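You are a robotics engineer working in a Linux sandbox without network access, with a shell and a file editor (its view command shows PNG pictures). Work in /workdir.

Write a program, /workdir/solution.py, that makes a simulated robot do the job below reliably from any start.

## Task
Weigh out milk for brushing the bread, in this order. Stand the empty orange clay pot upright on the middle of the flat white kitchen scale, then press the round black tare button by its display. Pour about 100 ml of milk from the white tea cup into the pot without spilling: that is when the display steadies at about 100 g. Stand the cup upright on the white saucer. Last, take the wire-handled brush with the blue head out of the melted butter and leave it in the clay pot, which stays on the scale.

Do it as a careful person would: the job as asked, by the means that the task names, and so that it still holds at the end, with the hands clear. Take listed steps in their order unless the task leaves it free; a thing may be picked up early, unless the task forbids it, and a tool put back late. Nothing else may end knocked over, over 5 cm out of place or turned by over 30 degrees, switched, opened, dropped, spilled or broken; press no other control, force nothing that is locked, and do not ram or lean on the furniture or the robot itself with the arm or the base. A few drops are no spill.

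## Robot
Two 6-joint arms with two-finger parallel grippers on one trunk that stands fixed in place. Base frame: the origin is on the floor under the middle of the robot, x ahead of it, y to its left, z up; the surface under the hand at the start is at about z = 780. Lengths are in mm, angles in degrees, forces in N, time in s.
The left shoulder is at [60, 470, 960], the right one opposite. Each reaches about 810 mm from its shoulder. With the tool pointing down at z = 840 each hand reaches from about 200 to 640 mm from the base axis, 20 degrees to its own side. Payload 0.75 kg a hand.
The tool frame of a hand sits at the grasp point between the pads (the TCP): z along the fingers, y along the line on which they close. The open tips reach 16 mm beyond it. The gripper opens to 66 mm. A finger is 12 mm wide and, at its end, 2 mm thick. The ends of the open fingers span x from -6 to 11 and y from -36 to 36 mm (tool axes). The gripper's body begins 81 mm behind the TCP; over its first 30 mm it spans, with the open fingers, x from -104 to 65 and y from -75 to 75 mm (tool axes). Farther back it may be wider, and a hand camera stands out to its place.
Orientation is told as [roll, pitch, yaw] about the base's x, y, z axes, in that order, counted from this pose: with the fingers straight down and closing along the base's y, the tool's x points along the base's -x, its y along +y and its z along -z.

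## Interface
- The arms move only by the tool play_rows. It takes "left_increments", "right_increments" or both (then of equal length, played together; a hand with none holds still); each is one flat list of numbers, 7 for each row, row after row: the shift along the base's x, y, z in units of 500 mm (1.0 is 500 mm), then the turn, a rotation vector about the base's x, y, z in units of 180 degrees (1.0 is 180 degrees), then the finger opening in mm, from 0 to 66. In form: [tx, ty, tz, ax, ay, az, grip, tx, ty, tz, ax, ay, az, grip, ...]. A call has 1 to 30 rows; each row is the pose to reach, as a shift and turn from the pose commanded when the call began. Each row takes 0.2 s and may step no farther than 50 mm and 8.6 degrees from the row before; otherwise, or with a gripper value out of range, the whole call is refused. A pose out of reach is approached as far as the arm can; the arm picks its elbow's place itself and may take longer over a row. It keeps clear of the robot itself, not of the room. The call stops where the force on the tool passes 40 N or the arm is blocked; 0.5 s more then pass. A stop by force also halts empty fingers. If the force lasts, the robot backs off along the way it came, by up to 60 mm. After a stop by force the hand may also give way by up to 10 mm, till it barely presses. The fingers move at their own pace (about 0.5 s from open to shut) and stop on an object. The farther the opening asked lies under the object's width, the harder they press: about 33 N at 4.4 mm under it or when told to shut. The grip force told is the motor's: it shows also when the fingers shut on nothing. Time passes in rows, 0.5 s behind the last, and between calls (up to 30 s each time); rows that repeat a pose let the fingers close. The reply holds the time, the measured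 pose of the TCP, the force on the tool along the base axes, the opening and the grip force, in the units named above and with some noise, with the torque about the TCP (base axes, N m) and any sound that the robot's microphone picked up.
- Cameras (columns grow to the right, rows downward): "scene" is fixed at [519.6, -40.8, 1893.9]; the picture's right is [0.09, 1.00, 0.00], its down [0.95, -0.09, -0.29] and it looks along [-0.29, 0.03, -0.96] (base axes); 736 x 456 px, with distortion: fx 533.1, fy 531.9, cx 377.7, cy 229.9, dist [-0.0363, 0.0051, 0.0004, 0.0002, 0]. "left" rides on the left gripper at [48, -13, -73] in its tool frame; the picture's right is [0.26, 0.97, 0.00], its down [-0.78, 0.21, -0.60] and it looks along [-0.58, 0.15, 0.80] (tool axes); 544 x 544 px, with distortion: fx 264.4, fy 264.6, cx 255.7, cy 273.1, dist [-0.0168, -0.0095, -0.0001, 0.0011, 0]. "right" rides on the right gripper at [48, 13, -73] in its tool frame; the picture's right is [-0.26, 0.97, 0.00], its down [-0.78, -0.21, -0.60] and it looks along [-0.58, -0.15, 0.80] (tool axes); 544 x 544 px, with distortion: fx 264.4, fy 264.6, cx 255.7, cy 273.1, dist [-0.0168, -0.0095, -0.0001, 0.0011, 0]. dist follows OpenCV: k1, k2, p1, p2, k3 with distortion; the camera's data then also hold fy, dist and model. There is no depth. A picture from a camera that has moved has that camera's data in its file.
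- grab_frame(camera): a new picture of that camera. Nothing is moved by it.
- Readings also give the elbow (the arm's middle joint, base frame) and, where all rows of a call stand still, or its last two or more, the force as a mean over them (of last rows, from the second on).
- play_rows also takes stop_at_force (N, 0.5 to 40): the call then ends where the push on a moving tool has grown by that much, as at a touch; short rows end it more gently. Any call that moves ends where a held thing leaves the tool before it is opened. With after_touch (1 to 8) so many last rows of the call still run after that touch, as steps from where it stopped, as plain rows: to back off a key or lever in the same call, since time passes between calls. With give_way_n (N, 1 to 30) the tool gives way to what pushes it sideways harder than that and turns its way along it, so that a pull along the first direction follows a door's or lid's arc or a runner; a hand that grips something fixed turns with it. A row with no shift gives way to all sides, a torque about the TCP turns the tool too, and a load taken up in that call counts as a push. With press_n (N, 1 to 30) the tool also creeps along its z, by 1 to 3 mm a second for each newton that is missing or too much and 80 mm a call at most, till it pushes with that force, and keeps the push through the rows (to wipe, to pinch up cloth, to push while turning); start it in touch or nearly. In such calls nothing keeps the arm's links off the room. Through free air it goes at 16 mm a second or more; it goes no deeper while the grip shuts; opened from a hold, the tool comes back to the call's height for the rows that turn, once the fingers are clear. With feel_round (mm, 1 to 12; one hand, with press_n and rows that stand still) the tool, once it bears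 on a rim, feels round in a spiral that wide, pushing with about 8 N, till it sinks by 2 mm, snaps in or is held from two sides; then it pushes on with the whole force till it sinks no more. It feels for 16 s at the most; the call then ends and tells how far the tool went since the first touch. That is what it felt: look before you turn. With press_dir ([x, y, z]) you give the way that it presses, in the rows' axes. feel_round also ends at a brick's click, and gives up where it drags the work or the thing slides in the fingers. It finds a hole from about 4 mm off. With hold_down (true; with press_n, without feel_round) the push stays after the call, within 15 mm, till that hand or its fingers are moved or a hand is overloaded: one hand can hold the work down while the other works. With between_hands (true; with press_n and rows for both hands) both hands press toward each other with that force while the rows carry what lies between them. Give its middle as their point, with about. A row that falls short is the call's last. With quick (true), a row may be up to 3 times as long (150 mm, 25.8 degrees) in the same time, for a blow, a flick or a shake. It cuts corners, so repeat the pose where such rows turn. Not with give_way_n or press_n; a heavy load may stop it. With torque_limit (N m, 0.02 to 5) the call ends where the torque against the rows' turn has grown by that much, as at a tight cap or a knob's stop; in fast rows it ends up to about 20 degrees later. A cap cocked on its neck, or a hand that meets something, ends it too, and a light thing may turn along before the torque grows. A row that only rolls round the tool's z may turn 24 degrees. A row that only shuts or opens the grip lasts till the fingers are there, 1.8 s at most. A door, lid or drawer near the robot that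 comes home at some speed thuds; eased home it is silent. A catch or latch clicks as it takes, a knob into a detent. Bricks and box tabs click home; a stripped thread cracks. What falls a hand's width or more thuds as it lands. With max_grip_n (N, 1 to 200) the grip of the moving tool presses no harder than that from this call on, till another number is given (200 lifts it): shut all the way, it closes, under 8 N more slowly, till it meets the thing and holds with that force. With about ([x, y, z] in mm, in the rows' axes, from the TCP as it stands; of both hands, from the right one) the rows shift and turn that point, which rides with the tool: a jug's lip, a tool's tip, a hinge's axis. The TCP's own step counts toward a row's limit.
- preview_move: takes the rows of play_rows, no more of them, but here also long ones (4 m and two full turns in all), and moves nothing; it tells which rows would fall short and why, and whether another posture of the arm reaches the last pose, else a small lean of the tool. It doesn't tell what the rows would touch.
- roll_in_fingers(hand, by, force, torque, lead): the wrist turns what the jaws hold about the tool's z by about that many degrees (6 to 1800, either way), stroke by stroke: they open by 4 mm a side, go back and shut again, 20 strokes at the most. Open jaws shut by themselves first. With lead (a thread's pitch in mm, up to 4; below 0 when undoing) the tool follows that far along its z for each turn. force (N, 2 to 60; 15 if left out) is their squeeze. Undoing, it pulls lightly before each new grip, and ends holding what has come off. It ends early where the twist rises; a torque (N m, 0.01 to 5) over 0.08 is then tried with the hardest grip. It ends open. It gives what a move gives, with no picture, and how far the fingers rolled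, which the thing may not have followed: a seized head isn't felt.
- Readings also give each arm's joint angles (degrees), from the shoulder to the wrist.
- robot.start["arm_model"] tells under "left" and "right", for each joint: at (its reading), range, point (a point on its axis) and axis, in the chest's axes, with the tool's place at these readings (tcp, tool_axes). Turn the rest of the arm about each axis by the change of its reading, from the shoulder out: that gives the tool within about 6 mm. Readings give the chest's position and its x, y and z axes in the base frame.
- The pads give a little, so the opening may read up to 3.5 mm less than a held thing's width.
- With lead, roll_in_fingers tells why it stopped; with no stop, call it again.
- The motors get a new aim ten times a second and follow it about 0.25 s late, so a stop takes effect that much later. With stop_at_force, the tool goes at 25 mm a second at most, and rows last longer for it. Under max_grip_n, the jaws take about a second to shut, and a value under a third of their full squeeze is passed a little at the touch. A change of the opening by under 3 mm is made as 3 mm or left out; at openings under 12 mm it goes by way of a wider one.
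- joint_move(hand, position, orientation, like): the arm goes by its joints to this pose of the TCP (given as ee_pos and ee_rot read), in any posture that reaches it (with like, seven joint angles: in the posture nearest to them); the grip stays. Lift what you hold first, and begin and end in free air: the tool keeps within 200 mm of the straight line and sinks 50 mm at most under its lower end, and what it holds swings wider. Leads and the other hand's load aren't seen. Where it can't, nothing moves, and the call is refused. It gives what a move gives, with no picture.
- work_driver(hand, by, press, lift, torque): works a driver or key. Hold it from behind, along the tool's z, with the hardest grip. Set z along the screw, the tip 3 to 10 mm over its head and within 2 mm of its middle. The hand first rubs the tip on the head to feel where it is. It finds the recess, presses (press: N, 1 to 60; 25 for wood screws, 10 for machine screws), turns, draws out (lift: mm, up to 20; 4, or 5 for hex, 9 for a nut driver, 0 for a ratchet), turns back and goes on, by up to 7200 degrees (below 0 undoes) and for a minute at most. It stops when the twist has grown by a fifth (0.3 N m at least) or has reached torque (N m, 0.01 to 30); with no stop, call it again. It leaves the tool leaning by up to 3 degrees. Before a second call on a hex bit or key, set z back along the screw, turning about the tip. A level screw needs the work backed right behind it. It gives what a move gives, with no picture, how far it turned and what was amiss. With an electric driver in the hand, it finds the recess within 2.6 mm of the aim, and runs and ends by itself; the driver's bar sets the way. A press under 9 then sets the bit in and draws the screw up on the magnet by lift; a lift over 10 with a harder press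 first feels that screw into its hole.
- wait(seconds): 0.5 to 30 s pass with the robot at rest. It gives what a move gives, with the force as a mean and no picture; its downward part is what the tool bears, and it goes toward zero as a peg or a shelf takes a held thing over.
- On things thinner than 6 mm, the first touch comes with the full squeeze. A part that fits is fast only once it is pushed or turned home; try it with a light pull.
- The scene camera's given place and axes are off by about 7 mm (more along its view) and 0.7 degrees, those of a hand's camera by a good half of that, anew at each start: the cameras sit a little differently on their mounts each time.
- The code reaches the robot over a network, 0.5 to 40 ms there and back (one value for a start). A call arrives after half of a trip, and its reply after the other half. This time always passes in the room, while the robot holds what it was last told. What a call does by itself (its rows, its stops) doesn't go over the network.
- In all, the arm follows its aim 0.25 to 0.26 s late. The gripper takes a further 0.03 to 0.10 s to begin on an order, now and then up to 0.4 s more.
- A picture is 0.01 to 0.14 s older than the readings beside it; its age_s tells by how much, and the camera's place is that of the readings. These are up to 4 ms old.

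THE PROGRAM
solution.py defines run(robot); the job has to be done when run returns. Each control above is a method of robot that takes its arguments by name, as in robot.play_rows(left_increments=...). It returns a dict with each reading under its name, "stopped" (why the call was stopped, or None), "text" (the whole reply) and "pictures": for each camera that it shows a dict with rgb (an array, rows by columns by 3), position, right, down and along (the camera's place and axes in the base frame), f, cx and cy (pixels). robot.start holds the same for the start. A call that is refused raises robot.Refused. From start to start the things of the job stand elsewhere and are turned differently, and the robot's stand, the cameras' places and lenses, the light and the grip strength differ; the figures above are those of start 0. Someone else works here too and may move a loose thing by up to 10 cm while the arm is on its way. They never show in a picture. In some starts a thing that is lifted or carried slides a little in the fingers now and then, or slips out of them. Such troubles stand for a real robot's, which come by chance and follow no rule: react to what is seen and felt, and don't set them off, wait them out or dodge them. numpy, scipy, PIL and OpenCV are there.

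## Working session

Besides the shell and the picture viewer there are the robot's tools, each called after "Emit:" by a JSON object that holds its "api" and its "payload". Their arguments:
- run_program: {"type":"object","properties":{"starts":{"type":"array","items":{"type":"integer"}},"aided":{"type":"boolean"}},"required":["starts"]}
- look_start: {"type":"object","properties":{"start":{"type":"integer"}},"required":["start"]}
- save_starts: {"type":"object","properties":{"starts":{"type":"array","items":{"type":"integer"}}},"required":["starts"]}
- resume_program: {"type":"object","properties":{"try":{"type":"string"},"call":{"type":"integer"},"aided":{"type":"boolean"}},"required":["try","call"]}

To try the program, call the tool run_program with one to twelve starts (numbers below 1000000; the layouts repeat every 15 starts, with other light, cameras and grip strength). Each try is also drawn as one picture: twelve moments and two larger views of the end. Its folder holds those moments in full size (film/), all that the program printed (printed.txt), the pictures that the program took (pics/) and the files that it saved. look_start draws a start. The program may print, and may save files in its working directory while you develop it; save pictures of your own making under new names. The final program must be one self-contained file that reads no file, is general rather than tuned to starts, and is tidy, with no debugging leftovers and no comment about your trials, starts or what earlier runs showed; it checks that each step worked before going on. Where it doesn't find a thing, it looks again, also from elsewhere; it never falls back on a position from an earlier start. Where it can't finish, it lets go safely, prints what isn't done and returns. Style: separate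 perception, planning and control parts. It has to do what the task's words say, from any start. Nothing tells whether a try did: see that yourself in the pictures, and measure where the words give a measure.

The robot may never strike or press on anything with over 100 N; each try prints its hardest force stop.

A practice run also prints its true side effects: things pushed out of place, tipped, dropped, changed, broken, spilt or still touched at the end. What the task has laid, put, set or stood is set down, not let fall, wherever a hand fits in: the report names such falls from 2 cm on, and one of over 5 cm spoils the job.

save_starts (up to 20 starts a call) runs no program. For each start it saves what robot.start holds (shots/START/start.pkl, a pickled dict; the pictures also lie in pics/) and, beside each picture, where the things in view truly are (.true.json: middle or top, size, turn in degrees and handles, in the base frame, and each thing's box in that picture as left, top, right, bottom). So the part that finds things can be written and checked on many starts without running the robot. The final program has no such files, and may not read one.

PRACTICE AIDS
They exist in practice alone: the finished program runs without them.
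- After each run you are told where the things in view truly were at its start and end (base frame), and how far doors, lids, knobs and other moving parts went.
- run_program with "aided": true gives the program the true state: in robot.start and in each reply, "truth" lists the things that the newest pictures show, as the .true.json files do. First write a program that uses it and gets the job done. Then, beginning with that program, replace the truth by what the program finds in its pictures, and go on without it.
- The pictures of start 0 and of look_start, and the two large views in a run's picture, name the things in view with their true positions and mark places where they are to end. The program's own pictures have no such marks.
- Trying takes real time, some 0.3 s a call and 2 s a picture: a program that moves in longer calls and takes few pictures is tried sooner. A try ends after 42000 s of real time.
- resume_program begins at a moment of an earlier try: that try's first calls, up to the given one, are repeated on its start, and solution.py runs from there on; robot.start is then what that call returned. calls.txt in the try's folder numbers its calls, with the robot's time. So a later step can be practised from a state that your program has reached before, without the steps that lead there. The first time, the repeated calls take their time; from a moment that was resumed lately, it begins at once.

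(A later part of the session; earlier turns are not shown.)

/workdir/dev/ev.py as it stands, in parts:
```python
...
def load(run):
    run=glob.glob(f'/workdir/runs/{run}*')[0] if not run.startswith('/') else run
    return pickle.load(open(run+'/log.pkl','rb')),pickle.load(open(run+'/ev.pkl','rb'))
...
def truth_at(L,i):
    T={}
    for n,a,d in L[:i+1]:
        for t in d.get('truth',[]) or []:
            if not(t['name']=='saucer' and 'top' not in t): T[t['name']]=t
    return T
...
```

Emit:
{"api": "run_program", "payload": {"starts": [100,101,102,103,104,105,106,107,108,109,110,111], "aided": true}}

```text
start 100: the program ran to its end; ended at 281 s after 174 calls; force stops 0; side effects: none; picture: runs/021_start100/film.png
truly, at the start (base frame, mm): clay pot middle [262.0, 251.0, 812.0], turned 54.0 degrees; kitchen scale pan top [360.0, 18.0, 798.0], turned 0.0 degrees; kitchen scale tare button middle [415.0, -86.0, 799.0], slid to -0.0 (shut 0.0, open 2.0); tea cup middle [372.0, -198.0, 823.0], turned -76.0 degrees; saucer top [309.0, -394.0, 784.0], turned -84.0 degrees; basting brush middle [509.0, 250.0, 831.0], turned 44.0 degrees; kitchen scale middle [360.0, 0.0, 789.0], turned 0.0 degrees; bell pepper strip middle [504.0, 58.0, 811.0], turned 83.0 degrees; bell pepper strip middle [513.0, 36.0, 805.0], turned -47.0 degrees; melted butter bowl middle [480.0, 220.0, 802.0], turned -90.0 degrees; bell pepper strip middle [511.0, 63.0, 803.0], turned -111.0 degrees; bell pepper strip middle [512.0, 75.0, 808.0], turned 56.0 degrees; bell pepper strip middle [518.0, 57.0, 805.0], turned 66.0 degrees; bell pepper strip middle [521.0, 46.0, 800.0], turned 109.0 degrees; bell pepper strip middle [532.0, 62.0, 809.0], turned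 -106.0 degrees; bell pepper strip middle [536.0, 42.0, 801.0], turned 20.0 degrees
truly, at the end (base frame, mm): clay pot middle [362.0, 15.0, 830.0], turned 58.0 degrees; kitchen scale pan top [360.0, 18.0, 798.0], turned 0.0 degrees; kitchen scale tare button middle [415.0, -86.0, 799.0], slid to -0.0 (shut 0.0, open 2.0); tea cup middle [325.0, -391.0, 827.0], turned 17.0 degrees; saucer top [309.0, -394.0, 784.0], turned -84.0 degrees; basting brush middle [382.0, 49.0, 851.0], turned 60.0 degrees; saucer middle [309.0, -394.0, 788.0], turned -84.0 degrees
truly, parts that move: kitchen scale tare button slides from 0 (shut) to 2 (open) mm: -0 at the start, -0 to 1.6 on the way, -0 at the end
The display steadied at 100 g.

start 101: the program ran to its end; ended at 285 s after 180 calls; force stops 0; side effects: none; picture: runs/021_start101/film.png
truly, at the start (base frame, mm): clay pot middle [340.0, 267.0, 812.0], turned 155.0 degrees; kitchen scale pan top [360.0, -32.0, 798.0], turned 0.0 degrees; kitchen scale tare button middle [415.0, -136.0, 799.0], slid to -0.0 (shut 0.0, open 2.0); tea cup middle [396.0, -247.0, 823.0], turned -13.0 degrees; saucer top [360.0, -489.0, 784.0], turned -80.0 degrees; basting brush middle [509.0, 200.0, 831.0], turned 44.0 degrees; kitchen scale middle [360.0, -50.0, 789.0], turned 0.0 degrees; melted butter bowl middle [480.0, 170.0, 802.0], turned -90.0 degrees; bell pepper strip middle [504.0, 8.0, 811.0], turned 83.0 degrees; bell pepper strip middle [513.0, -14.0, 805.0], turned -47.0 degrees; bell pepper strip middle [511.0, 13.0, 803.0], turned -111.0 degrees; bell pepper strip middle [518.0, 7.0, 805.0], turned 66.0 degrees; bell pepper strip middle [521.0, -4.0, 800.0], turned 109.0 degrees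; bell pepper strip middle [512.0, 25.0, 808.0], turned 56.0 degrees; parsley sprig middle [548.0, -90.0, 794.0], turned -103.0 degrees; parsley sprig middle [555.0, -107.0, 796.0], turned -53.0 degrees
truly, at the end (base frame, mm): clay pot middle [362.0, -36.0, 830.0], turned 159.0 degrees; kitchen scale pan top [360.0, -32.0, 798.0], turned 0.0 degrees; kitchen scale tare button middle [415.0, -136.0, 799.0], slid to -0.0 (shut 0.0, open 2.0); tea cup middle [370.0, -488.0, 827.0], turned 32.0 degrees; saucer top [360.0, -490.0, 784.0], turned -80.0 degrees; basting brush middle [371.0, -2.0, 850.0], turned 67.0 degrees; saucer middle [360.0, -490.0, 788.0], turned -80.0 degrees
truly, parts that move: kitchen scale tare button slides from 0 (shut) to 2 (open) mm: -0 at the start, -0 to 2 on the way, -0 at the end
The display steadied at 100 g.

start 102: the program ran to its end; ended at 286 s after 175 calls; force stops 0; side effects: none; picture: runs/021_start102/film.png
truly, at the start (base frame, mm): clay pot middle [276.0, 223.0, 812.0], turned 47.0 degrees; kitchen scale pan top [360.0, -32.0, 798.0], turned 0.0 degrees; kitchen scale tare button middle [415.0, -136.0, 799.0], slid to -0.0 (shut 0.0, open 2.0); tea cup middle [274.0, -255.0, 823.0], turned -119.0 degrees; saucer top [353.0, -517.0, 784.0], turned -46.0 degrees; basting brush middle [509.0, 200.0, 831.0], turned 44.0 degrees; kitchen scale middle [360.0, -50.0, 789.0], turned 0.0 degrees; melted butter bowl middle [480.0, 170.0, 802.0], turned -90.0 degrees; parsley sprig middle [548.0, -90.0, 794.0], turned -103.0 degrees; parsley sprig middle [555.0, -107.0, 796.0], turned -53.0 degrees; bell pepper strip middle [547.0, -20.0, 802.0], turned 28.0 degrees; parsley sprig middle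 [555.0, -87.0, 793.0], turned -105.0 degrees; parsley sprig middle [567.0, -99.0, 802.0], turned -27.0 degrees; bell pepper bowl middle [535.0, 4.0, 799.0], turned -90.0 degrees; parsley sprig middle [566.0, -74.0, 797.0], turned -170.0 degrees; parsley bowl middle [571.0, -93.0, 799.0], turned -90.0 degrees
truly, at the end (base frame, mm): clay pot middle [359.0, -38.0, 830.0], turned 54.0 degrees; kitchen scale pan top [360.0, -32.0, 798.0], turned 0.0 degrees; kitchen scale tare button middle [415.0, -136.0, 799.0], slid to -0.0 (shut 0.0, open 2.0); tea cup middle [373.0, -509.0, 827.0], turned 42.0 degrees; saucer top [353.0, -517.0, 784.0], turned -46.0 degrees; basting brush middle [369.0, 0.0, 851.0], turned 75.0 degrees; saucer middle [353.0, -517.0, 788.0], turned -46.0 degrees; bread slice middle [626.0, -426.0, 813.0]
truly, parts that move: kitchen scale tare button slides from 0 (shut) to 2 (open) mm: -0 at the start, -0 to 1.5 on the way, -0 at the end
The display steadied at 99 g.

start 103: the program ran to its end; ended at 275 s after 172 calls; force stops 0; side effects: none; picture: runs/021_start103/film.png
truly, at the start (base frame, mm): clay pot middle [302.0, 316.0, 812.0], turned -29.0 degrees; kitchen scale pan top [360.0, 68.0, 798.0], turned 0.0 degrees; kitchen scale tare button middle [415.0, -36.0, 799.0], slid to -0.0 (shut 0.0, open 2.0); tea cup middle [338.0, -147.0, 823.0], turned -89.0 degrees; saucer top [294.0, -381.0, 784.0], turned 44.0 degrees; basting brush middle [510.0, 300.0, 831.0], turned 44.0 degrees; kitchen scale middle [360.0, 50.0, 789.0], turned 0.0 degrees; bell pepper strip middle [504.0, 108.0, 811.0], turned 83.0 degrees; bell pepper strip middle [513.0, 86.0, 805.0], turned -47.0 degrees; melted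 butter bowl middle [480.0, 270.0, 802.0], turned -90.0 degrees; bell pepper strip middle [511.0, 113.0, 803.0], turned -111.0 degrees; bell pepper strip middle [518.0, 107.0, 805.0], turned 66.0 degrees; bell pepper strip middle [521.0, 96.0, 800.0], turned 109.0 degrees; bell pepper strip middle [512.0, 125.0, 808.0], turned 56.0 degrees; parsley sprig middle [548.0, 10.0, 794.0], turned -103.0 degrees; parsley sprig middle [555.0, -7.0, 796.0], turned -53.0 degrees
truly, at the end (base frame, mm): clay pot middle [365.0, 67.0, 830.0], turned -23.0 degrees; kitchen scale pan top [360.0, 68.0, 798.0], turned 0.0 degrees; kitchen scale tare button middle [415.0, -36.0, 799.0], slid to -0.0 (shut 0.0, open 2.0); tea cup middle [309.0, -385.0, 827.0], turned -8.0 degrees; saucer top [294.0, -381.0, 784.0], turned 44.0 degrees; basting brush middle [391.0, 95.0, 851.0], turned 48.0 degrees; saucer middle [294.0, -381.0, 788.0], turned 44.0 degrees; melted butter bowl middle [480.0, 270.0, 802.0], turned -90.0 degrees
truly, parts that move: kitchen scale tare button slides from 0 (shut) to 2 (open) mm: -0 at the start, -0 to 1.7 on the way, -0 at the end
The display steadied at 103 g.

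start 104: the program ran to its end; ended at 251 s after 160 calls; force stops 0; side effects: none; picture: runs/021_start104/film.png
truly, at the start (base frame, mm): clay pot middle [274.0, 259.0, 812.0], turned 119.0 degrees; kitchen scale pan top [360.0, 68.0, 798.0], turned 0.0 degrees; kitchen scale tare button middle [415.0, -36.0, 799.0], slid to -0.0 (shut 0.0, open 2.0); tea cup middle [355.0, -136.0, 823.0], turned 91.0 degrees; saucer top [341.0, -367.0, 784.0], turned 22.0 degrees; basting brush middle [510.0, 300.0, 831.0], turned 44.0 degrees; kitchen scale middle [360.0, 50.0, 789.0], turned 0.0 degrees; bell pepper strip middle [504.0, 108.0, 811.0], turned 83.0 degrees; bell pepper strip middle [513.0, 86.0, 805.0], turned -47.0 degrees; parsley sprig middle [555.0, -7.0, 796.0], turned -53.0 degrees; bell pepper strip middle [518.0, 107.0, 805.0], turned 66.0 degrees; parsley sprig middle [555.0, 13.0, 793.0], turned -105.0 degrees; parsley sprig middle [567.0, 1.0, 802.0], turned -27.0 degrees; bell pepper strip middle [512.0, 125.0, 808.0], turned 56.0 degrees; sweetcorn bowl middle [555.0, -156.0, 799.0], turned -90.0 degrees; diced tomato bowl middle [571.0, -78.0, 799.0], turned -90.0 degrees
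truly, at the end (base frame, mm): clay pot middle [365.0, 63.0, 830.0], turned 118.0 degrees; kitchen scale pan top [360.0, 68.0, 798.0], turned 0.0 degrees; kitchen scale tare button middle [415.0, -36.0, 799.0], slid to -0.0 (shut 0.0, open 2.0); tea cup middle [357.0, -362.0, 827.0], turned 25.0 degrees; saucer top [341.0, -367.0, 784.0], turned 22.0 degrees; basting brush middle [398.0, 83.0, 851.0], turned 31.0 degrees; saucer middle [341.0, -367.0, 788.0], turned 22.0 degrees; melted butter bowl middle [480.0, 270.0, 802.0], turned -90.0 degrees
truly, parts that move: kitchen scale tare button slides from 0 (shut) to 2 (open) mm: -0 at the start, -0 to 2 on the way, -0 at the end
The display steadied at 103 g.

start 105: the program ran to its end; ended at 289 s after 177 calls; force stops 0; side effects: none; picture: runs/021_start105/film.png
truly, at the start (base frame, mm): clay pot middle [272.0, 298.0, 812.0], turned -71.0 degrees; kitchen scale pan top [360.0, 18.0, 798.0], turned 0.0 degrees; kitchen scale tare button middle [415.0, -86.0, 799.0], slid to -0.0 (shut 0.0, open 2.0); tea cup middle [322.0, -221.0, 823.0], turned -83.0 degrees; saucer top [377.0, -440.0, 784.0], turned 20.0 degrees; basting brush middle [509.0, 250.0, 831.0], turned 44.0 degrees; kitchen scale middle [360.0, 0.0, 789.0], turned 0.0 degrees; bell pepper strip middle [504.0, 58.0, 811.0], turned 83.0 degrees; bell pepper strip middle [513.0, 36.0, 805.0], turned -47.0 degrees; bell pepper strip middle [511.0, 63.0, 803.0], turned -111.0 degrees; bell pepper strip middle [518.0, 58.0, 805.0], turned 66.0 degrees; bell pepper strip middle [512.0, 75.0, 808.0], turned 56.0 degrees; bell pepper strip middle [521.0, 46.0, 800.0], turned 109.0 degrees; bell pepper strip middle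 [532.0, 62.0, 809.0], turned -106.0 degrees; parsley sprig middle [555.0, -56.0, 796.0], turned -53.0 degrees; bell pepper strip middle [536.0, 42.0, 801.0], turned 20.0 degrees
truly, at the end (base frame, mm): clay pot middle [359.0, 11.0, 830.0], turned -71.0 degrees; kitchen scale pan top [360.0, 18.0, 798.0], turned 0.0 degrees; kitchen scale tare button middle [415.0, -86.0, 799.0], slid to -0.0 (shut 0.0, open 2.0); tea cup middle [396.0, -439.0, 827.0], turned 10.0 degrees; saucer top [377.0, -440.0, 784.0], turned 20.0 degrees; basting brush middle [373.0, 48.0, 851.0], turned 69.0 degrees; saucer middle [377.0, -440.0, 788.0], turned 20.0 degrees
truly, parts that move: kitchen scale tare button slides from 0 (shut) to 2 (open) mm: -0 at the start, -0 to 2 on the way, -0 at the end
The display steadied at 99 g.

start 106: the program ran to its end; ended at 168 s after 95 calls; force stops 0; side effects: tea cup tipped; spilled 130 ml or g; something was spilt; picture: runs/021_start106/film.png
truly, at the start (base frame, mm): clay pot middle [261.0, 225.0, 812.0], turned -33.0 degrees; kitchen scale pan top [360.0, 18.0, 798.0], turned 0.0 degrees; kitchen scale tare button middle [415.0, -86.0, 799.0], slid to -0.0 (shut 0.0, open 2.0); tea cup middle [386.0, -204.0, 823.0], turned -106.0 degrees; saucer top [268.0, -375.0, 784.0], turned 179.0 degrees; basting brush middle [509.0, 250.0, 831.0], turned 44.0 degrees; kitchen scale middle [360.0, 0.0, 789.0], turned 0.0 degrees; parsley sprig middle [548.0, -40.0, 794.0], turned -103.0 degrees; parsley sprig middle [555.0, -56.0, 796.0], turned -53.0 degrees; parsley sprig middle [567.0, -49.0, 802.0], turned -27.0 degrees; parsley sprig middle [555.0, -36.0, 793.0], turned -105.0 degrees; diced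 tomato bowl middle [571.0, -128.0, 799.0], turned -90.0 degrees; parsley bowl middle [571.0, -43.0, 799.0], turned -90.0 degrees; parsley sprig middle [577.0, -65.0, 798.0], turned 14.0 degrees; parsley sprig middle [566.0, -24.0, 797.0], turned -170.0 degrees; parsley sprig middle [570.0, -43.0, 794.0], turned 112.0 degrees
truly, at the end (base frame, mm): clay pot middle [361.0, 12.0, 830.0], turned -35.0 degrees; kitchen scale pan top [360.0, 18.0, 798.0], turned 0.0 degrees; kitchen scale tare button middle [415.0, -86.0, 799.0], slid to -0.0 (shut 0.0, open 2.0); tea cup middle [278.0, -211.0, 813.0], turned -101.0 degrees; saucer top [268.0, -375.0, 784.0], turned 179.0 degrees; basting brush middle [509.0, 250.0, 831.0], turned 44.0 degrees; saucer middle [268.0, -375.0, 788.0], turned 179.0 degrees
truly, parts that move: kitchen scale tare button slides from 0 (shut) to 2 (open) mm: -0 at the start, -0 to 1.6 on the way, -0 at the end
Trying again: the cup slipped out of the fingers.
Stopped: the cup isn't found. Not done: pouring the milk, standing the cup on the saucer, leaving the brush in the pot.

start 107: the program ran to its end; ended at 283 s after 169 calls; force stops 0; side effects: none; picture: runs/021_start107/film.png
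truly, at the start (base frame, mm): clay pot middle [299.0, 198.0, 812.0], turned 174.0 degrees; kitchen scale pan top [360.0, 18.0, 798.0], turned 0.0 degrees; kitchen scale tare button middle [415.0, -86.0, 799.0], slid to -0.0 (shut 0.0, open 2.0); tea cup middle [351.0, -190.0, 823.0], turned 150.0 degrees; saucer top [393.0, -371.0, 784.0], turned 108.0 degrees; basting brush middle [509.0, 250.0, 831.0], turned 44.0 degrees; kitchen scale middle [360.0, 0.0, 789.0], turned 0.0 degrees; bell pepper strip middle [504.0, 58.0, 811.0], turned 83.0 degrees; bell pepper strip middle [513.0, 36.0, 805.0], turned -47.0 degrees; parsley sprig middle [548.0, -40.0, 794.0], turned -103.0 degrees; parsley sprig middle [555.0, -57.0, 796.0], turned -53.0 degrees; bell pepper strip middle [511.0, 63.0, 803.0], turned -111.0 degrees; bell pepper strip middle [518.0, 57.0, 805.0], turned 66.0 degrees; bell pepper strip middle [521.0, 46.0, 800.0], turned 109.0 degrees; bell pepper strip middle [512.0, 75.0, 808.0], turned 56.0 degrees; parsley sprig middle [567.0, -49.0, 802.0], turned -27.0 degrees
truly, at the end (base frame, mm): clay pot middle [362.0, 13.0, 830.0], turned 175.0 degrees; kitchen scale pan top [360.0, 18.0, 798.0], turned 0.0 degrees; kitchen scale tare button middle [415.0, -86.0, 799.0], slid to -0.0 (shut 0.0, open 2.0); tea cup middle [412.0, -362.0, 827.0], turned 33.0 degrees; saucer top [393.0, -371.0, 784.0], turned 108.0 degrees; basting brush middle [475.0, 185.0, 852.0], turned 91.0 degrees; saucer middle [393.0, -371.0, 788.0], turned 108.0 degrees
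truly, parts that move: kitchen scale tare button slides from 0 (shut) to 2 (open) mm: -0 at the start, -0 to 1.5 on the way, -0 at the end
The display steadied at 99 g.
Trying again: the brush slipped out of the fingers.
Stopped: the brush isn't found. Not done: leaving the brush in the pot.

start 108: the program ran to its end; ended at 287 s after 179 calls; force stops 0; side effects: none; picture: runs/021_start108/film.png
truly, at the start (base frame, mm): clay pot middle [300.0, 185.0, 812.0], turned 29.0 degrees; kitchen scale pan top [360.0, -32.0, 798.0], turned 0.0 degrees; kitchen scale tare button middle [415.0, -136.0, 799.0], slid to -0.0 (shut 0.0, open 2.0); tea cup middle [279.0, -240.0, 823.0], turned -174.0 degrees; saucer top [383.0, -470.0, 784.0], turned 91.0 degrees; basting brush middle [509.0, 200.0, 831.0], turned 44.0 degrees; kitchen scale middle [360.0, -50.0, 789.0], turned 0.0 degrees; melted butter bowl middle [480.0, 170.0, 802.0], turned -90.0 degrees; bell pepper strip middle [504.0, 8.0, 811.0], turned 83.0 degrees; bell pepper strip middle [512.0, 25.0, 808.0], turned 56.0 degrees; bell pepper strip middle [518.0, 7.0, 805.0], turned 66.0 degrees; bell pepper strip middle [513.0, -14.0, 805.0], turned -47.0 degrees; bell pepper strip middle [532.0, 12.0, 809.0], turned -106.0 degrees; bell pepper strip middle [539.0, 25.0, 804.0], turned -176.0 degrees; bell pepper strip middle [521.0, -4.0, 800.0], turned 109.0 degrees; parsley sprig middle [548.0, -90.0, 794.0], turned -103.0 degrees
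truly, at the end (base frame, mm): clay pot middle [368.0, -34.0, 830.0], turned 31.0 degrees; kitchen scale pan top [360.0, -32.0, 798.0], turned 0.0 degrees; kitchen scale tare button middle [415.0, -136.0, 799.0], slid to -0.0 (shut 0.0, open 2.0); tea cup middle [398.0, -464.0, 827.0], turned 26.0 degrees; saucer top [383.0, -470.0, 784.0], turned 91.0 degrees; basting brush middle [380.0, 2.0, 851.0], turned 68.0 degrees; saucer middle [383.0, -470.0, 788.0], turned 91.0 degrees; bread slice middle [626.0, -426.0, 813.0]
truly, parts that move: kitchen scale tare button slides from 0 (shut) to 2 (open) mm: -0 at the start, -0 to 2 on the way, -0 at the end
The display steadied at 99 g.

start 109: the program ran to its end; ended at 274 s after 171 calls; force stops 0; side effects: none; picture: runs/021_start109/film.png
truly, at the start (base frame, mm): clay pot middle [344.0, 230.0, 812.0], turned 173.0 degrees; kitchen scale pan top [360.0, 18.0, 798.0], turned 0.0 degrees; kitchen scale tare button middle [415.0, -86.0, 799.0], slid to -0.0 (shut 0.0, open 2.0); tea cup middle [266.0, -193.0, 823.0], turned -3.0 degrees; saucer top [265.0, -472.0, 784.0], turned 21.0 degrees; basting brush middle [509.0, 250.0, 831.0], turned 44.0 degrees; kitchen scale middle [360.0, 0.0, 789.0], turned 0.0 degrees; melted butter bowl middle [480.0, 220.0, 802.0], turned -90.0 degrees; bell pepper strip middle [504.0, 58.0, 811.0], turned 83.0 degrees; bell pepper strip middle [512.0, 75.0, 808.0], turned 56.0 degrees; bell pepper strip middle [511.0, 63.0, 803.0], turned -111.0 degrees; bell pepper strip middle [518.0, 57.0, 805.0], turned 66.0 degrees; bell pepper strip middle [532.0, 62.0, 809.0], turned -106.0 degrees; bell pepper strip middle [513.0, 36.0, 805.0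], turned -47.0 degrees; bell pepper strip middle [539.0, 75.0, 804.0], turned -176.0 degrees; bell pepper strip middle [521.0, 46.0, 800.0], turned 109.0 degrees
truly, at the end (base frame, mm): clay pot middle [363.0, 12.0, 830.0], turned 175.0 degrees; kitchen scale pan top [360.0, 18.0, 798.0], turned 0.0 degrees; kitchen scale tare button middle [415.0, -86.0, 799.0], slid to -0.0 (shut 0.0, open 2.0); tea cup middle [278.0, -469.0, 827.0], turned 13.0 degrees; saucer top [265.0, -472.0, 784.0], turned 21.0 degrees; basting brush middle [383.0, 46.0, 851.0], turned 60.0 degrees; saucer middle [265.0, -472.0, 788.0], turned 21.0 degrees
truly, parts that move: kitchen scale tare button slides from 0 (shut) to 2 (open) mm: -0 at the start, -0 to 2 on the way, -0 at the end
The display steadied at 100 g.

start 110: the program ran to its end; ended at 284 s after 174 calls; force stops 0; side effects: none; picture: runs/021_start110/film.png
truly, at the start (base frame, mm): clay pot middle [301.0, 193.0, 812.0], turned -90.0 degrees; kitchen scale pan top [360.0, 18.0, 798.0], turned 0.0 degrees; kitchen scale tare button middle [415.0, -86.0, 799.0], slid to -0.0 (shut 0.0, open 2.0); tea cup middle [394.0, -197.0, 823.0], turned -5.0 degrees; saucer top [264.0, -372.0, 784.0], turned 8.0 degrees; basting brush middle [509.0, 250.0, 831.0], turned 44.0 degrees; kitchen scale middle [360.0, 0.0, 789.0], turned 0.0 degrees; melted butter bowl middle [480.0, 220.0, 802.0], turned -90.0 degrees; bell pepper strip middle [504.0, 58.0, 811.0], turned 83.0 degrees; bell pepper strip middle [513.0, 36.0, 805.0], turned -47.0 degrees; bell pepper strip middle [512.0, 75.0, 808.0], turned 56.0 degrees; bell pepper strip middle [511.0, 63.0, 803.0], turned -111.0 degrees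; bell pepper strip middle [518.0, 57.0, 805.0], turned 66.0 degrees; bell pepper strip middle [521.0, 46.0, 800.0], turned 109.0 degrees; parsley sprig middle [548.0, -40.0, 794.0], turned -103.0 degrees; bell pepper strip middle [532.0, 62.0, 809.0], turned -106.0 degrees
truly, at the end (base frame, mm): clay pot middle [360.0, 11.0, 830.0], turned -90.0 degrees; kitchen scale pan top [360.0, 18.0, 798.0], turned 0.0 degrees; kitchen scale tare button middle [415.0, -86.0, 799.0], slid to -0.0 (shut 0.0, open 2.0); tea cup middle [282.0, -372.0, 827.0], turned 7.0 degrees; saucer top [264.0, -372.0, 784.0], turned 8.0 degrees; basting brush middle [378.0, 44.0, 850.0], turned 60.0 degrees; saucer middle [264.0, -372.0, 788.0], turned 8.0 degrees
truly, parts that move: kitchen scale tare button slides from 0 (shut) to 2 (open) mm: -0 at the start, -0 to 2 on the way, -0 at the end
The display steadied at 100 g.

start 111: the program ran to its end; ended at 281 s after 171 calls; force stops 0; side effects: none; picture: runs/021_start111/film.png
truly, at the start (base frame, mm): clay pot middle [307.0, 181.0, 812.0], turned 65.0 degrees; kitchen scale pan top [360.0, -32.0, 798.0], turned 0.0 degrees; kitchen scale tare button middle [415.0, -136.0, 799.0], slid to -0.0 (shut 0.0, open 2.0); tea cup middle [250.0, -236.0, 823.0], turned -13.0 degrees; saucer top [405.0, -383.0, 784.0], turned 1.0 degrees; basting brush middle [509.0, 200.0, 831.0], turned 44.0 degrees; kitchen scale middle [360.0, -50.0, 789.0], turned 0.0 degrees; melted butter bowl middle [480.0, 170.0, 802.0], turned -90.0 degrees; bell pepper strip middle [504.0, 8.0, 811.0], turned 83.0 degrees; bell pepper strip middle [513.0, -14.0, 805.0], turned -47.0 degrees; bell pepper strip middle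 [511.0, 13.0, 803.0], turned -111.0 degrees; bell pepper strip middle [518.0, 7.0, 805.0], turned 66.0 degrees; bell pepper strip middle [521.0, -4.0, 800.0], turned 109.0 degrees; parsley sprig middle [548.0, -90.0, 794.0], turned -103.0 degrees; bell pepper strip middle [512.0, 25.0, 808.0], turned 56.0 degrees; parsley sprig middle [555.0, -107.0, 796.0], turned -53.0 degrees
truly, at the end (base frame, mm): clay pot middle [359.0, -39.0, 830.0], turned 66.0 degrees; kitchen scale pan top [360.0, -32.0, 798.0], turned 0.0 degrees; kitchen scale tare button middle [415.0, -136.0, 799.0], slid to -0.0 (shut 0.0, open 2.0); tea cup middle [425.0, -378.0, 827.0], turned 15.0 degrees; saucer top [405.0, -383.0, 784.0], turned 1.0 degrees; basting brush middle [359.0, 0.0, 851.0], turned 87.0 degrees; saucer middle [405.0, -383.0, 788.0], turned 1.0 degrees; bread slice middle [626.0, -426.0, 813.0]
truly, parts that move: kitchen scale tare button slides from 0 (shut) to 2 (open) mm: -0 at the start, -0 to 2 on the way, -0 at the end
The display steadied at 100 g.
```

```bash
cd /workdir; python dev/sm.py '021*' | cut -c1-330; sed -n '/choose the cup /,$p' runs/021_start106/dev.txt | cut -c1-220; echo; sed -n '/choose the brush/,$p' runs/021_start107/dev.txt | cut -c1-220; tail -25 runs/021_start106/calls.txt | cut -c1-200
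```

```text
021_start100 reads 0 0@23 0@23 34@60 80@70 100@23 100@23 | None ['#138s:brush'] | slide {'pot': 4, 'cup': 6, 'brush': 1} | touch z 862.8 F [4.0, -7.5, 7.8] true (([362.0, 16.0, 860.0]), 1) z 874.3 F [0.9, -1.4, 6.0] true (([306.1, -396.2, 869.5]), 2)
021_start101 reads 0 0@23 0@23 58@60 77@64 100@23 100@23 | None ['#137s:brush'] | slide {'pot': 3, 'cup': 8, 'brush': 3} | touch z 859.1 F [7.3, -13.0, 13.4] true (([362.0, -36.0, 861.0]), 2) z 881.8 F [2.6, -1.6, 7.6] true (([361.0, -494.4, 869.5]), 10)
021_start102 reads 0 0@24 0@24 40@59 79@68 99@23 99@22 | None ['#21t:pot', '#138s:brush'] | slide {'pot': 1, 'cup': 5, 'brush': 5} | touch z 858.5 F [-3.2, 3.8, 5.1] true (([359.0, -38.0, 861.0]), 2) z 872.6 F [0.6, -2.5, 7.0] true (([358.2, -522.2, 871.5]), 6)
021_start103 reads 0 0@23 0@24 36@60 74@69 103@25 103@25 | None ['#135s:brush'] | slide {'pot': 4, 'cup': 12, 'brush': 2} | touch z 862.3 F [0.4, -2.2, 5.1] true (([365.0, 67.0, 861.0]), 2) z 870.8 F [0.0, 0.5, 5.3] true (([292.4, -378.8, 870.5]), 4)
021_start104 reads 0 0@23 0@23 18@59 64@70 80@73 103@24 103@24 | None ['#124s:brush'] | slide {'pot': 1, 'cup': 11, 'brush': 1} | touch z 859.8 F [-3.3, 2.8, 7.3] true (([364.0, 63.0, 862.0]), 3) z 872.9 F [0.2, -1.5, 4.9] true (([340.8, -370.2, 868.5]), 1)
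021_start105 reads 0 0@23 0@23 45@61 74@67 99@22 99@22 | None ['#138s:brush'] | slide {'pot': 2, 'cup': 8, 'brush': 2} | touch z 858.8 F [1.7, -3.3, 9.1] true (([359.0, 12.0, 863.0]), 4) z 872.8 F [0.3, -2.3, 9.2] true (([376.6, -442.1, 869.5]), 2)
021_start106 reads 0 | None ['#84s:cup', '#86s:cup', '#88s:cup', '#92s:cup', '#94s:cup'] | slide {'pot': 2, 'cup': 3} | touch z 861.7 F [0.2, -0.6, 3.6] true (([361.0, 13.0, 860.0]), 1) #77 t133 TEXT stopped in row 12 (right hand): the held thing left the tool; the commanded 
021_start107 reads 0 0@24 0@24 22@59 73@70 99@24 99@23 | None ['#126s:brush', '#150s:brush', '#152s:brush', '#156s:brush', '#158s:brush', '#160s:brush', '#164s:brush', '#166s:brush', '#168s:brush'] | slide {'pot': 2, 'cup': 6, 'brush': 1} | touch z 860.5 F [3.9, -5.1, 7.8] true (([361.0, 14.0, 861.0]), 2) z 871.7 F [2.4, -1.0, 6
021_start108 reads 0 0@23 0@23 43@60 74@68 99@23 99@23 | None ['#138s:brush'] | slide {'pot': 2, 'cup': 6, 'brush': 2} | touch z 864.3 F [4.2, -6.4, 9.2] true (([366.0, -34.0, 863.0]), 4) z 875.3 F [2.7, -0.5, 8.7] true (([380.1, -471.8, 869.5]), 2)
021_start109 reads 0 0@23 0@23 51@61 78@66 100@22 100@22 | None ['#132s:brush'] | slide {'pot': 1, 'cup': 11, 'brush': 3} | touch z 859.3 F [2.6, -5.0, 10.3] true (([362.0, 13.0, 863.0]), 4) z 873.4 F [0.6, 0.0, 7.2] true (([265.8, -473.0, 873.5]), 3)
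021_start110 reads 0 0@23 0@24 54@60 75@66 100@23 100@23 | None ['#134s:brush'] | slide {'pot': 2, 'cup': 5, 'brush': 2} | touch z 859.4 F [2.3, -2.3, 9.0] true (([360.0, 13.0, 862.0]), 3) z 874.1 F [-1.5, -1.1, 7.4] true (([266.4, -372.2, 868.5]), 3)
021_start111 reads 0 0@24 0@24 56@60 78@65 100@23 100@22 | None ['#133s:brush'] | slide {'pot': 6, 'cup': 9, 'brush': 2} | touch z 858.7 F [-0.1, 0.2, 3.2] true (([359.0, -37.0, 862.0]), 3) z 870.9 F [3.6, -1.4, 10.9] true (([407.9, -383.6, 868.5]), 1)
#65 t113 choose the cup margin 13 cost 1.0
#66 t115 set_grip right 44.0 -> 43.6
#68 t120 track cup err [-2.3 -5.8 1.7] lean 0.9/0  0.1s
#70 t122 track cup err [-1.3 -5.8 1.8] lean 1.0/0  0.1s
#73 t128 set_grip right 0.0 -> 3.3
#74 t128 slide cup true [0.0 0.0 0.0] seen [0.2 -1.2 0.2 0.6 -2.1 0.1] w 3.3 err [0.7 -5.8 1.8] lean 1.0/0 z 864
#76 t130 slide cup true [0.2 -0.0 2.5] seen [0.2 -1.2 0.2 0.6 -2.1 0.1] w 3.3 err [1.0 -4.2 3.8] lean 4.5/4 z 870
#76 t130 choose the pot margin 15 cost 0.0
#77 t133 TEXT stopped in row 12 (right hand): the held thing left the tool; the commanded pose is now the measured one
#78 t135 set_grip right 44.0 -> 44.2
#82 t146 track scale's display err [2.7 -1.6 -3.7] lean 1.4/0  0.1s
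#82 t146 track pot err [4.1 -0.3 -2.7] lean 0.5/0  0.1s
#84 t148 search cup None  0.3s
#86 t152 search cup None  0.3s
#88 t155 search cup None  0.2s
#90 t158 search cup err [17.1 -144.2 56.2] lean 0.1/87  0.3s
#92 t160 search cup None  0.4s
#94 t164 search cup None  0.2s

#128 t206 choose the brush margin 17 cost 0.0
#129 t211 set_grip left 44.0 -> 44.3
#131 t214 track brush err [5.1 4.8 -1.7] lean 35.2/36  0.1s
#133 t216 track brush err [4.8 4.4 0.3] lean 33.0/36  0.1s
#138 t225 set_grip left 0.0 -> 6.5
#139 t225 slide brush true [0.0 0.0 0.0] seen [0.4 0.2 -2.7 -1.2 1.0 -2.5] w 6.5 err [3.5 4.6 0.3] lean 33.0/36 z 807
#141 t227 slide brush true [0.3 0.5 -0.3] seen [0.4 0.2 -2.7 -1.2 1.0 -2.5] w 6.5 err [3.9 4.0 3.0] lean 31.7/36 z 817
#141 t227 choose the pot margin 16 cost 2.6
#143 t230 slide brush true [0.1 -0.3 -0.6] seen [0.4 0.2 -2.7 -1.2 1.0 -2.5] w 6.5 err [3.1 4.4 2.7] lean 31.7/36 z 904
#144 t234 TEXT stopped in row 10 (left hand): the held thing left the tool; the commanded pose is now the measured one
#145 t235 set_grip left 44.0 -> 43.7
#149 t246 search pot err [2.5 0.8 -1.0] lean 0.1/0  0.1s
#150 t246 search brush None  0.0s
#152 t249 search brush None  0.3s
#154 t253 search brush err [6.7 -10.4 -4.3] lean 51.0/74  0.7s
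#156 t258 search brush None  1.0s
#158 t262 search brush None  0.2s
#160 t265 search brush None  1.1s
#162 t269 search brush err [25.5 21.0 -27.7] lean 40.6/74  3.4s
#164 t275 search brush None  0.5s
#166 t278 search brush None  0.2s
#168 t281 search brush None  0.2s
71 124.6 s play_rows
72 126.2 s play_rows
73 127.7 s play_rows
74 127.7 s grab_frame
75 129.8 s play_rows
76 129.8 s grab_frame
77 133.2 s play_rows
78 134.8 s play_rows
79 136.9 s play_rows
80 141.4 s play_rows
81 145.8 s play_rows
82 145.8 s grab_frame
83 148.1 s play_rows
84 148.1 s grab_frame
85 152.1 s play_rows
86 152.2 s grab_frame
87 154.8 s play_rows
88 154.8 s grab_frame
89 157.8 s play_rows
90 157.8 s grab_frame
91 160.3 s play_rows
92 160.3 s grab_frame
93 163.8 s play_rows
94 163.8 s grab_frame
95 168.4 s play_rows
```

View /workdir/runs/021_start106/film.png

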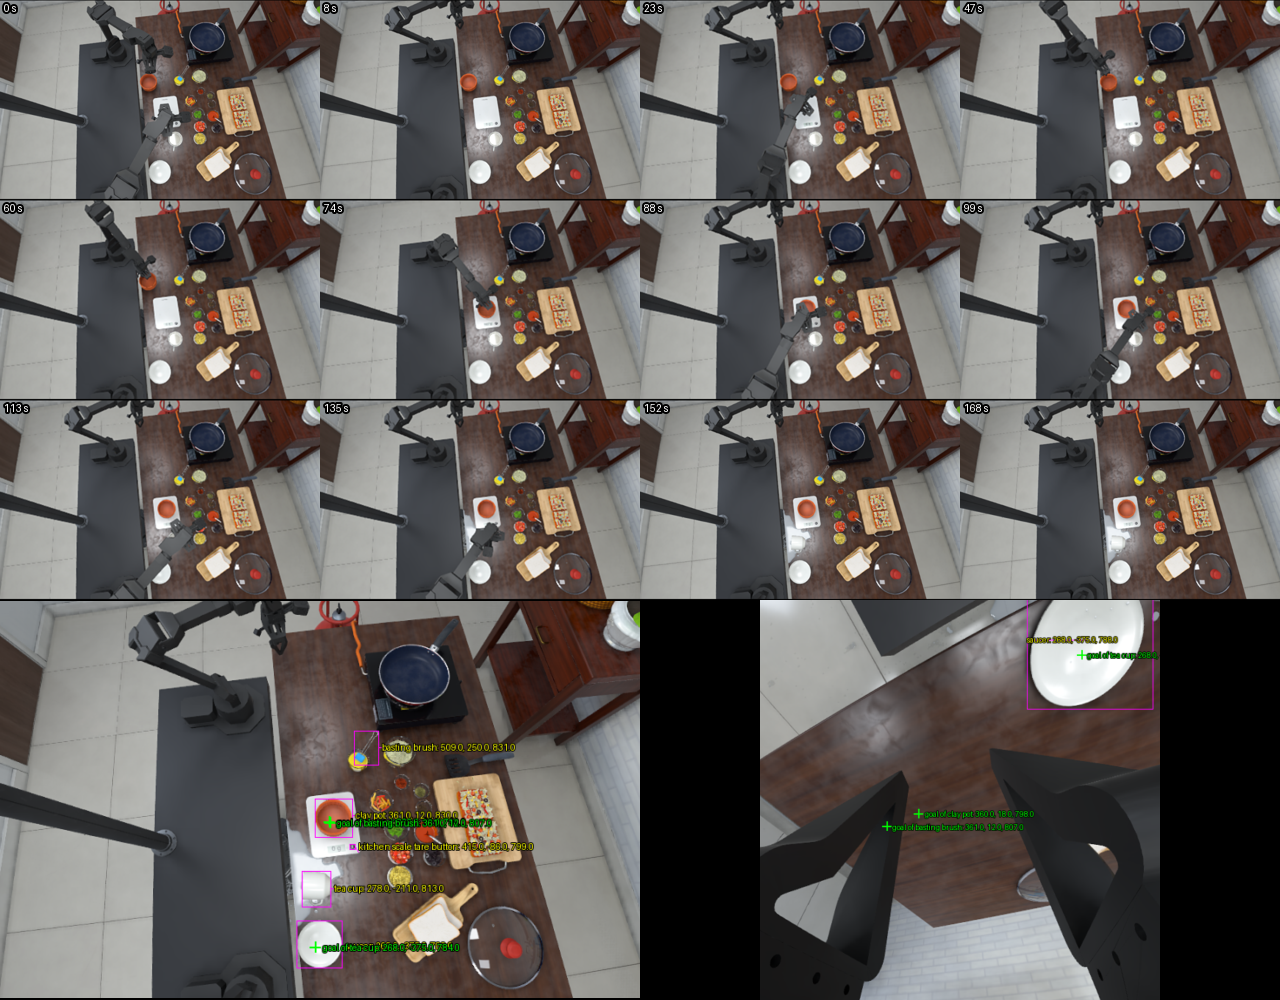

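```bash
cd /workdir/dev && python - <<'E'
from ev import *
L,E=load('021_start106')
for i in range(71,80):
    n,a,d=L[i]
    print(i,n,d['time_s'],d['right_ee_pos'],d['right_ee_rot'],'w',d['right_grip_width'],'ff',d['right_finger_force'],'F',d['right_force'],'T',d['right_wrist_torque'], len(a.get('right_increments',[]))//7)
print(L[77][2]['text'])
print(np.array(L[77][1]['right_increments']).reshape(-1,7)[:,:3]*500)
for i in (74,76,77,78,82,84,90):
    T=truth_at(L,i); print(i,{k:v for k,v in T['tea cup'].items() if k!='box'})
print('--- finger forces in other runs')
for r in sorted(glob.glob('/workdir/runs/021*')):
    L,E=load(r); print(r[-3:],[ (h[0],d[h+'_finger_force'],d[h+'_grip_width']) for n,a,d in L[1:] for h in('left','right') if a.get(h+'_increments') and len(a[h+'_increments'])==28 and a[h+'_increments'][6]==0 and not any(a[h+'_increments'])])
L,E=load('021_start107')
for i in range(138,146):
    n,a,d=L[i]
    print(i,n,d['time_s'],d['left_ee_pos'],d['left_ee_rot'],'w',d['left_grip_width'],'ff',d['left_finger_force'],len(a.get('left_increments',[]))//7)
print(L[144][2]['text'])
for i in (143,150,152,154,156,162):
    T=truth_at(L,i); print(i,{k:v for k,v in T['basting brush'].items() if k!='box'})
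E
python ev.py 021_start107 143,149,152,154,156,158,160,162 4 0.6
```

```text
71 play_rows 124.6 [348.8, -183.3, 847.1] [-0.1, -10.6, -103.4] w 43.6 ff 0.0 F [2.2, 1.3, 6.2] T [-0.21, 0.29, -0.05] 9
72 play_rows 126.2 [349.9, -182.5, 846.3] [0.0, -10.4, -103.4] w 43.6 ff 0.0 F [-9.2, -10.3, 0.8] T [0.32, -0.24, 0.01] 5
73 play_rows 127.7 [350.2, -182.9, 846.4] [0.2, -10.5, -103.2] w 3.3 ff 27.6 F [-2.9, -2.9, 3.5] T [-0.1, -0.2, 0.0] 4Traceback (most recent call last):
  File "<stdin>", line 5, in <module>
KeyError: 'time_s'
```

View /workdir/view/a.png

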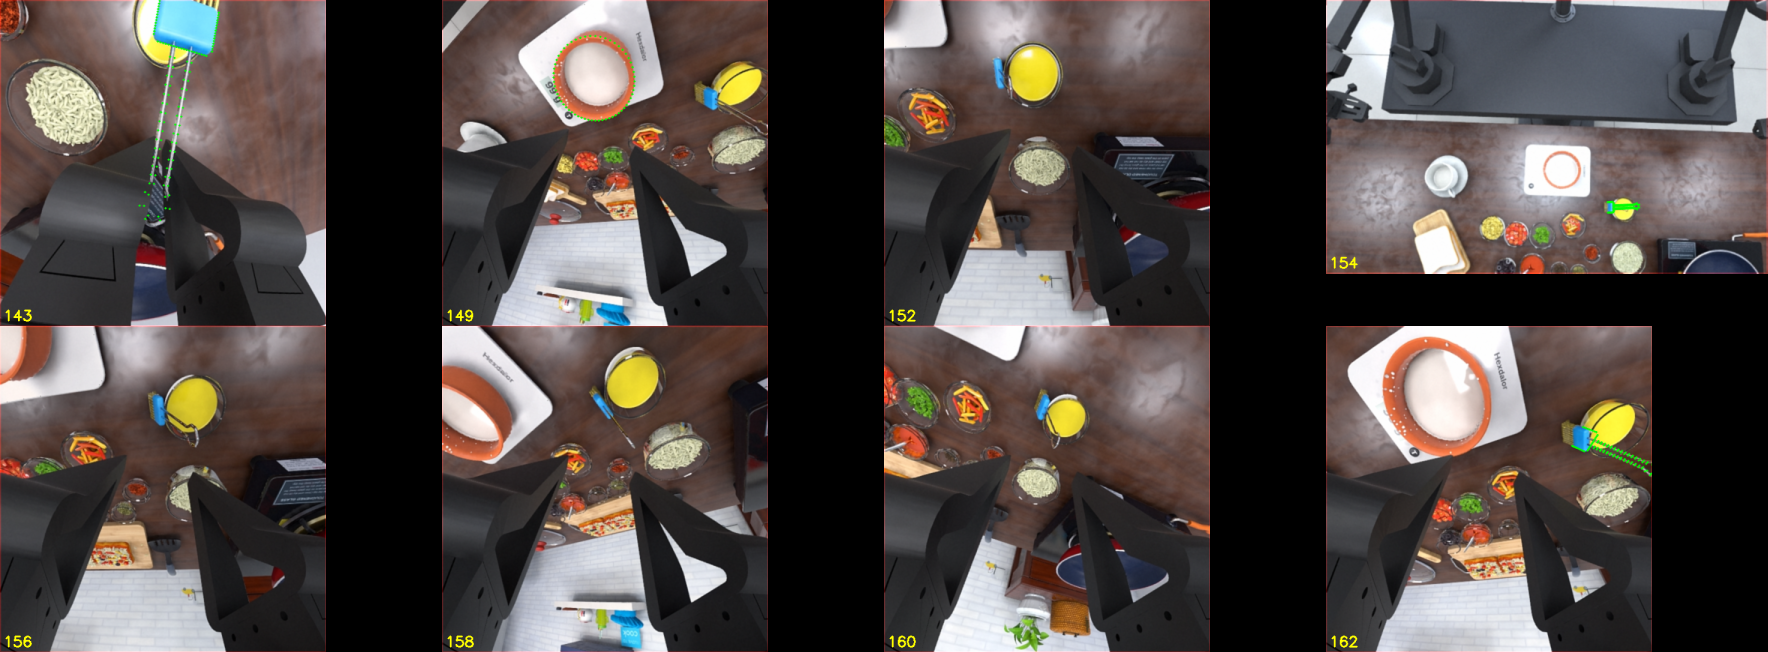

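```bash
cd /workdir/dev && python - <<'E'
from ev import *
L,E=load('021_start106')
for i in range(73,80):
    n,a,d=L[i]
    if n=='play_rows': print(i,n,d['time_s'],d['right_ee_pos'],d['right_ee_rot'],'w',d['right_grip_width'],'ff',d['right_finger_force'],'F',d['right_force'],'T',d['right_wrist_torque'], len(a.get('right_increments',[]))//7)
print(L[77][2]['text'])
print((np.array(L[77][1]['right_increments']).reshape(-1,7)[:,2]*500).round())
for i in (74,76,77,78,82,84,90):
    T=truth_at(L,i); print(i,{k:v for k,v in T['tea cup'].items() if k!='box'})
print('--- finger forces in other runs')
for r in sorted(glob.glob('/workdir/runs/021*')):
    L,E=load(r); print(r[-3:],[ (h[0],d[h+'_finger_force'],d[h+'_grip_width']) for n,a,d in L[1:] for h in('left','right') if a.get(h+'_increments') and len(a[h+'_increments'])==28 and a[h+'_increments'][6]==0 and not any(a[h+'_increments'])])
L,E=load('021_start107')
for i in range(138,146):
    n,a,d=L[i]
    if n=='play_rows': print(i,n,d['time_s'],d['left_ee_pos'],d['left_ee_rot'],'w',d['left_grip_width'],'ff',d['left_finger_force'],len(a.get('left_increments',[]))//7)
print(L[144][2]['text'][:200])
for i in (143,150,152,154,156,162):
    T=truth_at(L,i); print(i,{k:v for k,v in T['basting brush'].items() if k!='box'})
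E
python ev.py 021_start106 70,74,76,82 4 0.7
```

```text
73 play_rows 127.7 [350.2, -182.9, 846.4] [0.2, -10.5, -103.2] w 3.3 ff 27.6 F [-2.9, -2.9, 3.5] T [-0.1, -0.2, 0.0] 4
75 play_rows 129.8 [347.1, -185.1, 855.4] [-1.0, -11.9, -103.0] w 3.3 ff 27.0 F [0.7, 2.1, -13.7] T [0.29, -0.17, 0.05] 7
77 play_rows 133.2 [350.4, -181.2, 949.7] [-0.7, -11.3, -103.2] w 0.0 ff 21.2 F [-0.3, 0.1, 0.5] T [0.0, -0.13, -0.02] 12
78 play_rows 134.8 [350.6, -181.2, 949.6] [-0.6, -11.2, -103.2] w 44.2 ff 0.1 F [4.4, 5.1, 2.6] T [-0.2, 0.25, -0.03] 4
79 play_rows 136.9 [352.0, -179.9, 1017.0] [-1.2, -12.2, -103.2] w 44.2 ff 0.0 F [1.2, 1.2, -7.9] T [0.25, -0.31, 0.02] 8
time_s: 133.2
left_ee_pos: [252.5, 557.9, 1033.0]
left_ee_rot: [-0.7, -1.0, 9.4]
left_force: [0.6, 0.4, 0.4]
left_wrist_torque: [0.0, 0.0, -0.01]
left_grip_width: 44.0
left_finger_force: 0.1
left_joint angles: [-25.4, -28.4, 0.0, 122.1, 0.9, 85.6, -16.2]
left_elbow: [-22.0, 431.0, 1252.1]
right_ee_pos: [350.4, -181.2, 949.7]
right_ee_rot: [-0.7, -11.3, -103.2]
right_force: [-0.3, 0.1, 0.5]
right_wrist_torque: [0.0, -0.13, -0.02]
right_grip_width: 0.0
right_finger_force: 21.2
right_joint angles: [47.2, 19.1, 0.0, 86.0, -4.9, 85.0, 151.3]
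right_elbow: [165.0, -355.9, 1224.0]
right joints allow a turn about the tool's z of: [20.0, -320.0]
chest position: [0.0, 0.0, 959.8]
chest axes: [[1.0, 0.0, 0.0], [0.0, 1.0, 0.0], [0.0, 0.0, 1.0]]
stopped in row 12 (right hand): the held thing left the tool; the commanded pose is now the measured one
[  3.0   8.0  17.0  28.0  39.0  51.0  62.0  73.0  82.0  87.0  90.0  90.0]
74 {'name': 'tea cup', 'centre': [384.0, -204.0, 823.0], 'size': [122.0, 86.0, 85.0], 'yaw': -106.0, 'tilt': 0, 'foot_top_z': [780.0, 865.0]}
76 {'name': 'tea cup', 'centre': [380.0, -207.0, 829.0], 'size': [122.0, 86.0, 85.0], 'yaw': -106.0, 'tilt': 4, 'foot_top_z': [782.0, 876.0]}
77 {'name': 'tea cup', 'centre': [278.0, -211.0, 813.0], 'size': [122.0, 86.0, 85.0], 'yaw': -101.0, 'tilt': 87, 'foot_top_z': [743.0, 884.0]}
78 {'name': 'tea cup', 'centre': [278.0, -211.0, 813.0], 'size': [122.0, 86.0, 85.0], 'yaw': -101.0, 'tilt': 87, 'foot_top_z': [743.0, 884.0]}
82 {'name': 'tea cup', 'centre': [278.0, -211.0, 813.0], 'size': [122.0, 86.0, 85.0], 'yaw': -101.0, 'tilt': 87, 'foot_top_z': [743.0, 884.0]}
84 {'name': 'tea cup', 'centre': [278.0, -211.0, 813.0], 'size': [122.0, 86.0, 85.0], 'yaw': -101.0, 'tilt': 87, 'foot_top_z': [743.0, 884.0]}
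90 {'name': 'tea cup', 'centre': [278.0, -211.0, 813.0], 'size': [122.0, 86.0, 85.0], 'yaw': -101.0, 'tilt': 87, 'foot_top_z': [743.0, 884.0]}
--- finger forces in other runs
100 [('l', 29.1, 3.7), ('r', 21.0, 0.0), ('r', 29.7, 3.8), ('l', 28.9, 7.1)]
101 [('l', 32.9, 3.8), ('r', 22.1, 0.0), ('r', 32.9, 4.4), ('l', 33.1, 7.4)]
102 [('l', 30.5, 4.0), ('r', 23.7, 0.0), ('r', 29.3, 4.7), ('l', 30.2, 6.8)]
103 [('l', 21.0, 5.1), ('r', 17.1, 0.0), ('r', 21.5, 3.6), ('l', 21.3, 7.2)]
104 [('l', 32.8, 4.8), ('r', 25.3, 0.0), ('r', 32.6, 4.4), ('l', 33.0, 7.5)]
105 [('l', 25.0, 3.9), ('r', 19.3, 0.0), ('r', 24.8, 4.1), ('l', 25.2, 6.9)]
106 [('l', 27.2, 5.1), ('r', 21.0, 0.0), ('r', 27.6, 3.3)]
107 [('l', 31.2, 5.1), ('r', 23.9, 0.0), ('r', 30.7, 4.8), ('l', 30.6, 6.5)]
108 [('l', 26.8, 4.9), ('r', 21.5, 0.0), ('r', 27.4, 4.4), ('l', 27.1, 7.2)]
109 [('l', 22.8, 5.2), ('r', 18.0, 0.0), ('r', 23.1, 4.5), ('l', 23.4, 6.6)]
110 [('l', 26.1, 4.9), ('r', 18.5, 0.0), ('r', 25.8, 4.6), ('l', 26.5, 7.3)]
111 [('l', 23.0, 5.1), ('r', 17.3, 0.0), ('r', 22.9, 3.3), ('l', 22.5, 7.3)]
138 play_rows 224.9 [535.6, 280.2, 848.4] [2.1, 4.4, 48.9] w 6.5 ff 30.6 4
140 play_rows 227.0 [533.5, 280.9, 857.8] [3.0, 4.8, 48.9] w 6.5 ff 30.8 7
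142 play_rows 230.4 [537.8, 279.3, 944.5] [2.9, 4.8, 48.8] w 6.5 ff 30.7 12
144 play_rows 233.6 [474.1, 190.6, 949.8] [2.5, 1.7, 58.6] w 0.0 ff 24.4 11
145 play_rows 235.1 [474.6, 190.4, 949.8] [2.4, 1.7, 58.6] w 43.7 ff 0.0 4
time_s: 233.6
left_ee_pos: [474.1, 190.6, 949.8]
left_ee_rot: [2.5, 1.7, 58.6]
left_force: [2.9, -2.0, 1.9]
left_wrist_torque: [0.11, 0.0, -0.01]
left_grip_width: 0.0
left_finger_force: 24.4
left_join
143 {'name': 'basting brush', 'centre': [511.0, 250.0, 928.0], 'size': [148.0, 34.0, 9.0], 'yaw': 46.0, 'tilt': 36, 'foot_top_z': [880.0, 975.0]}
150 {'name': 'basting brush', 'centre': [475.0, 185.0, 852.0], 'size': [148.0, 34.0, 9.0], 'yaw': 91.0, 'tilt': 74, 'foot_top_z': [780.0, 924.0]}
152 {'name': 'basting brush', 'centre': [475.0, 185.0, 852.0], 'size': [148.0, 34.0, 9.0], 'yaw': 91.0, 'tilt': 74, 'foot_top_z': [780.0, 924.0]}
154 {'name': 'basting brush', 'centre': [475.0, 185.0, 852.0], 'size': [148.0, 34.0, 9.0], 'yaw': 91.0, 'tilt': 74, 'foot_top_z': [780.0, 924.0]}
156 {'name': 'basting brush', 'centre': [475.0, 185.0, 852.0], 'size': [148.0, 34.0, 9.0], 'yaw': 91.0, 'tilt': 74, 'foot_top_z': [780.0, 924.0]}
162 {'name': 'basting brush', 'centre': [475.0, 185.0, 852.0], 'size': [148.0, 34.0, 9.0], 'yaw': 91.0, 'tilt': 74, 'foot_top_z': [780.0, 924.0]}
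```

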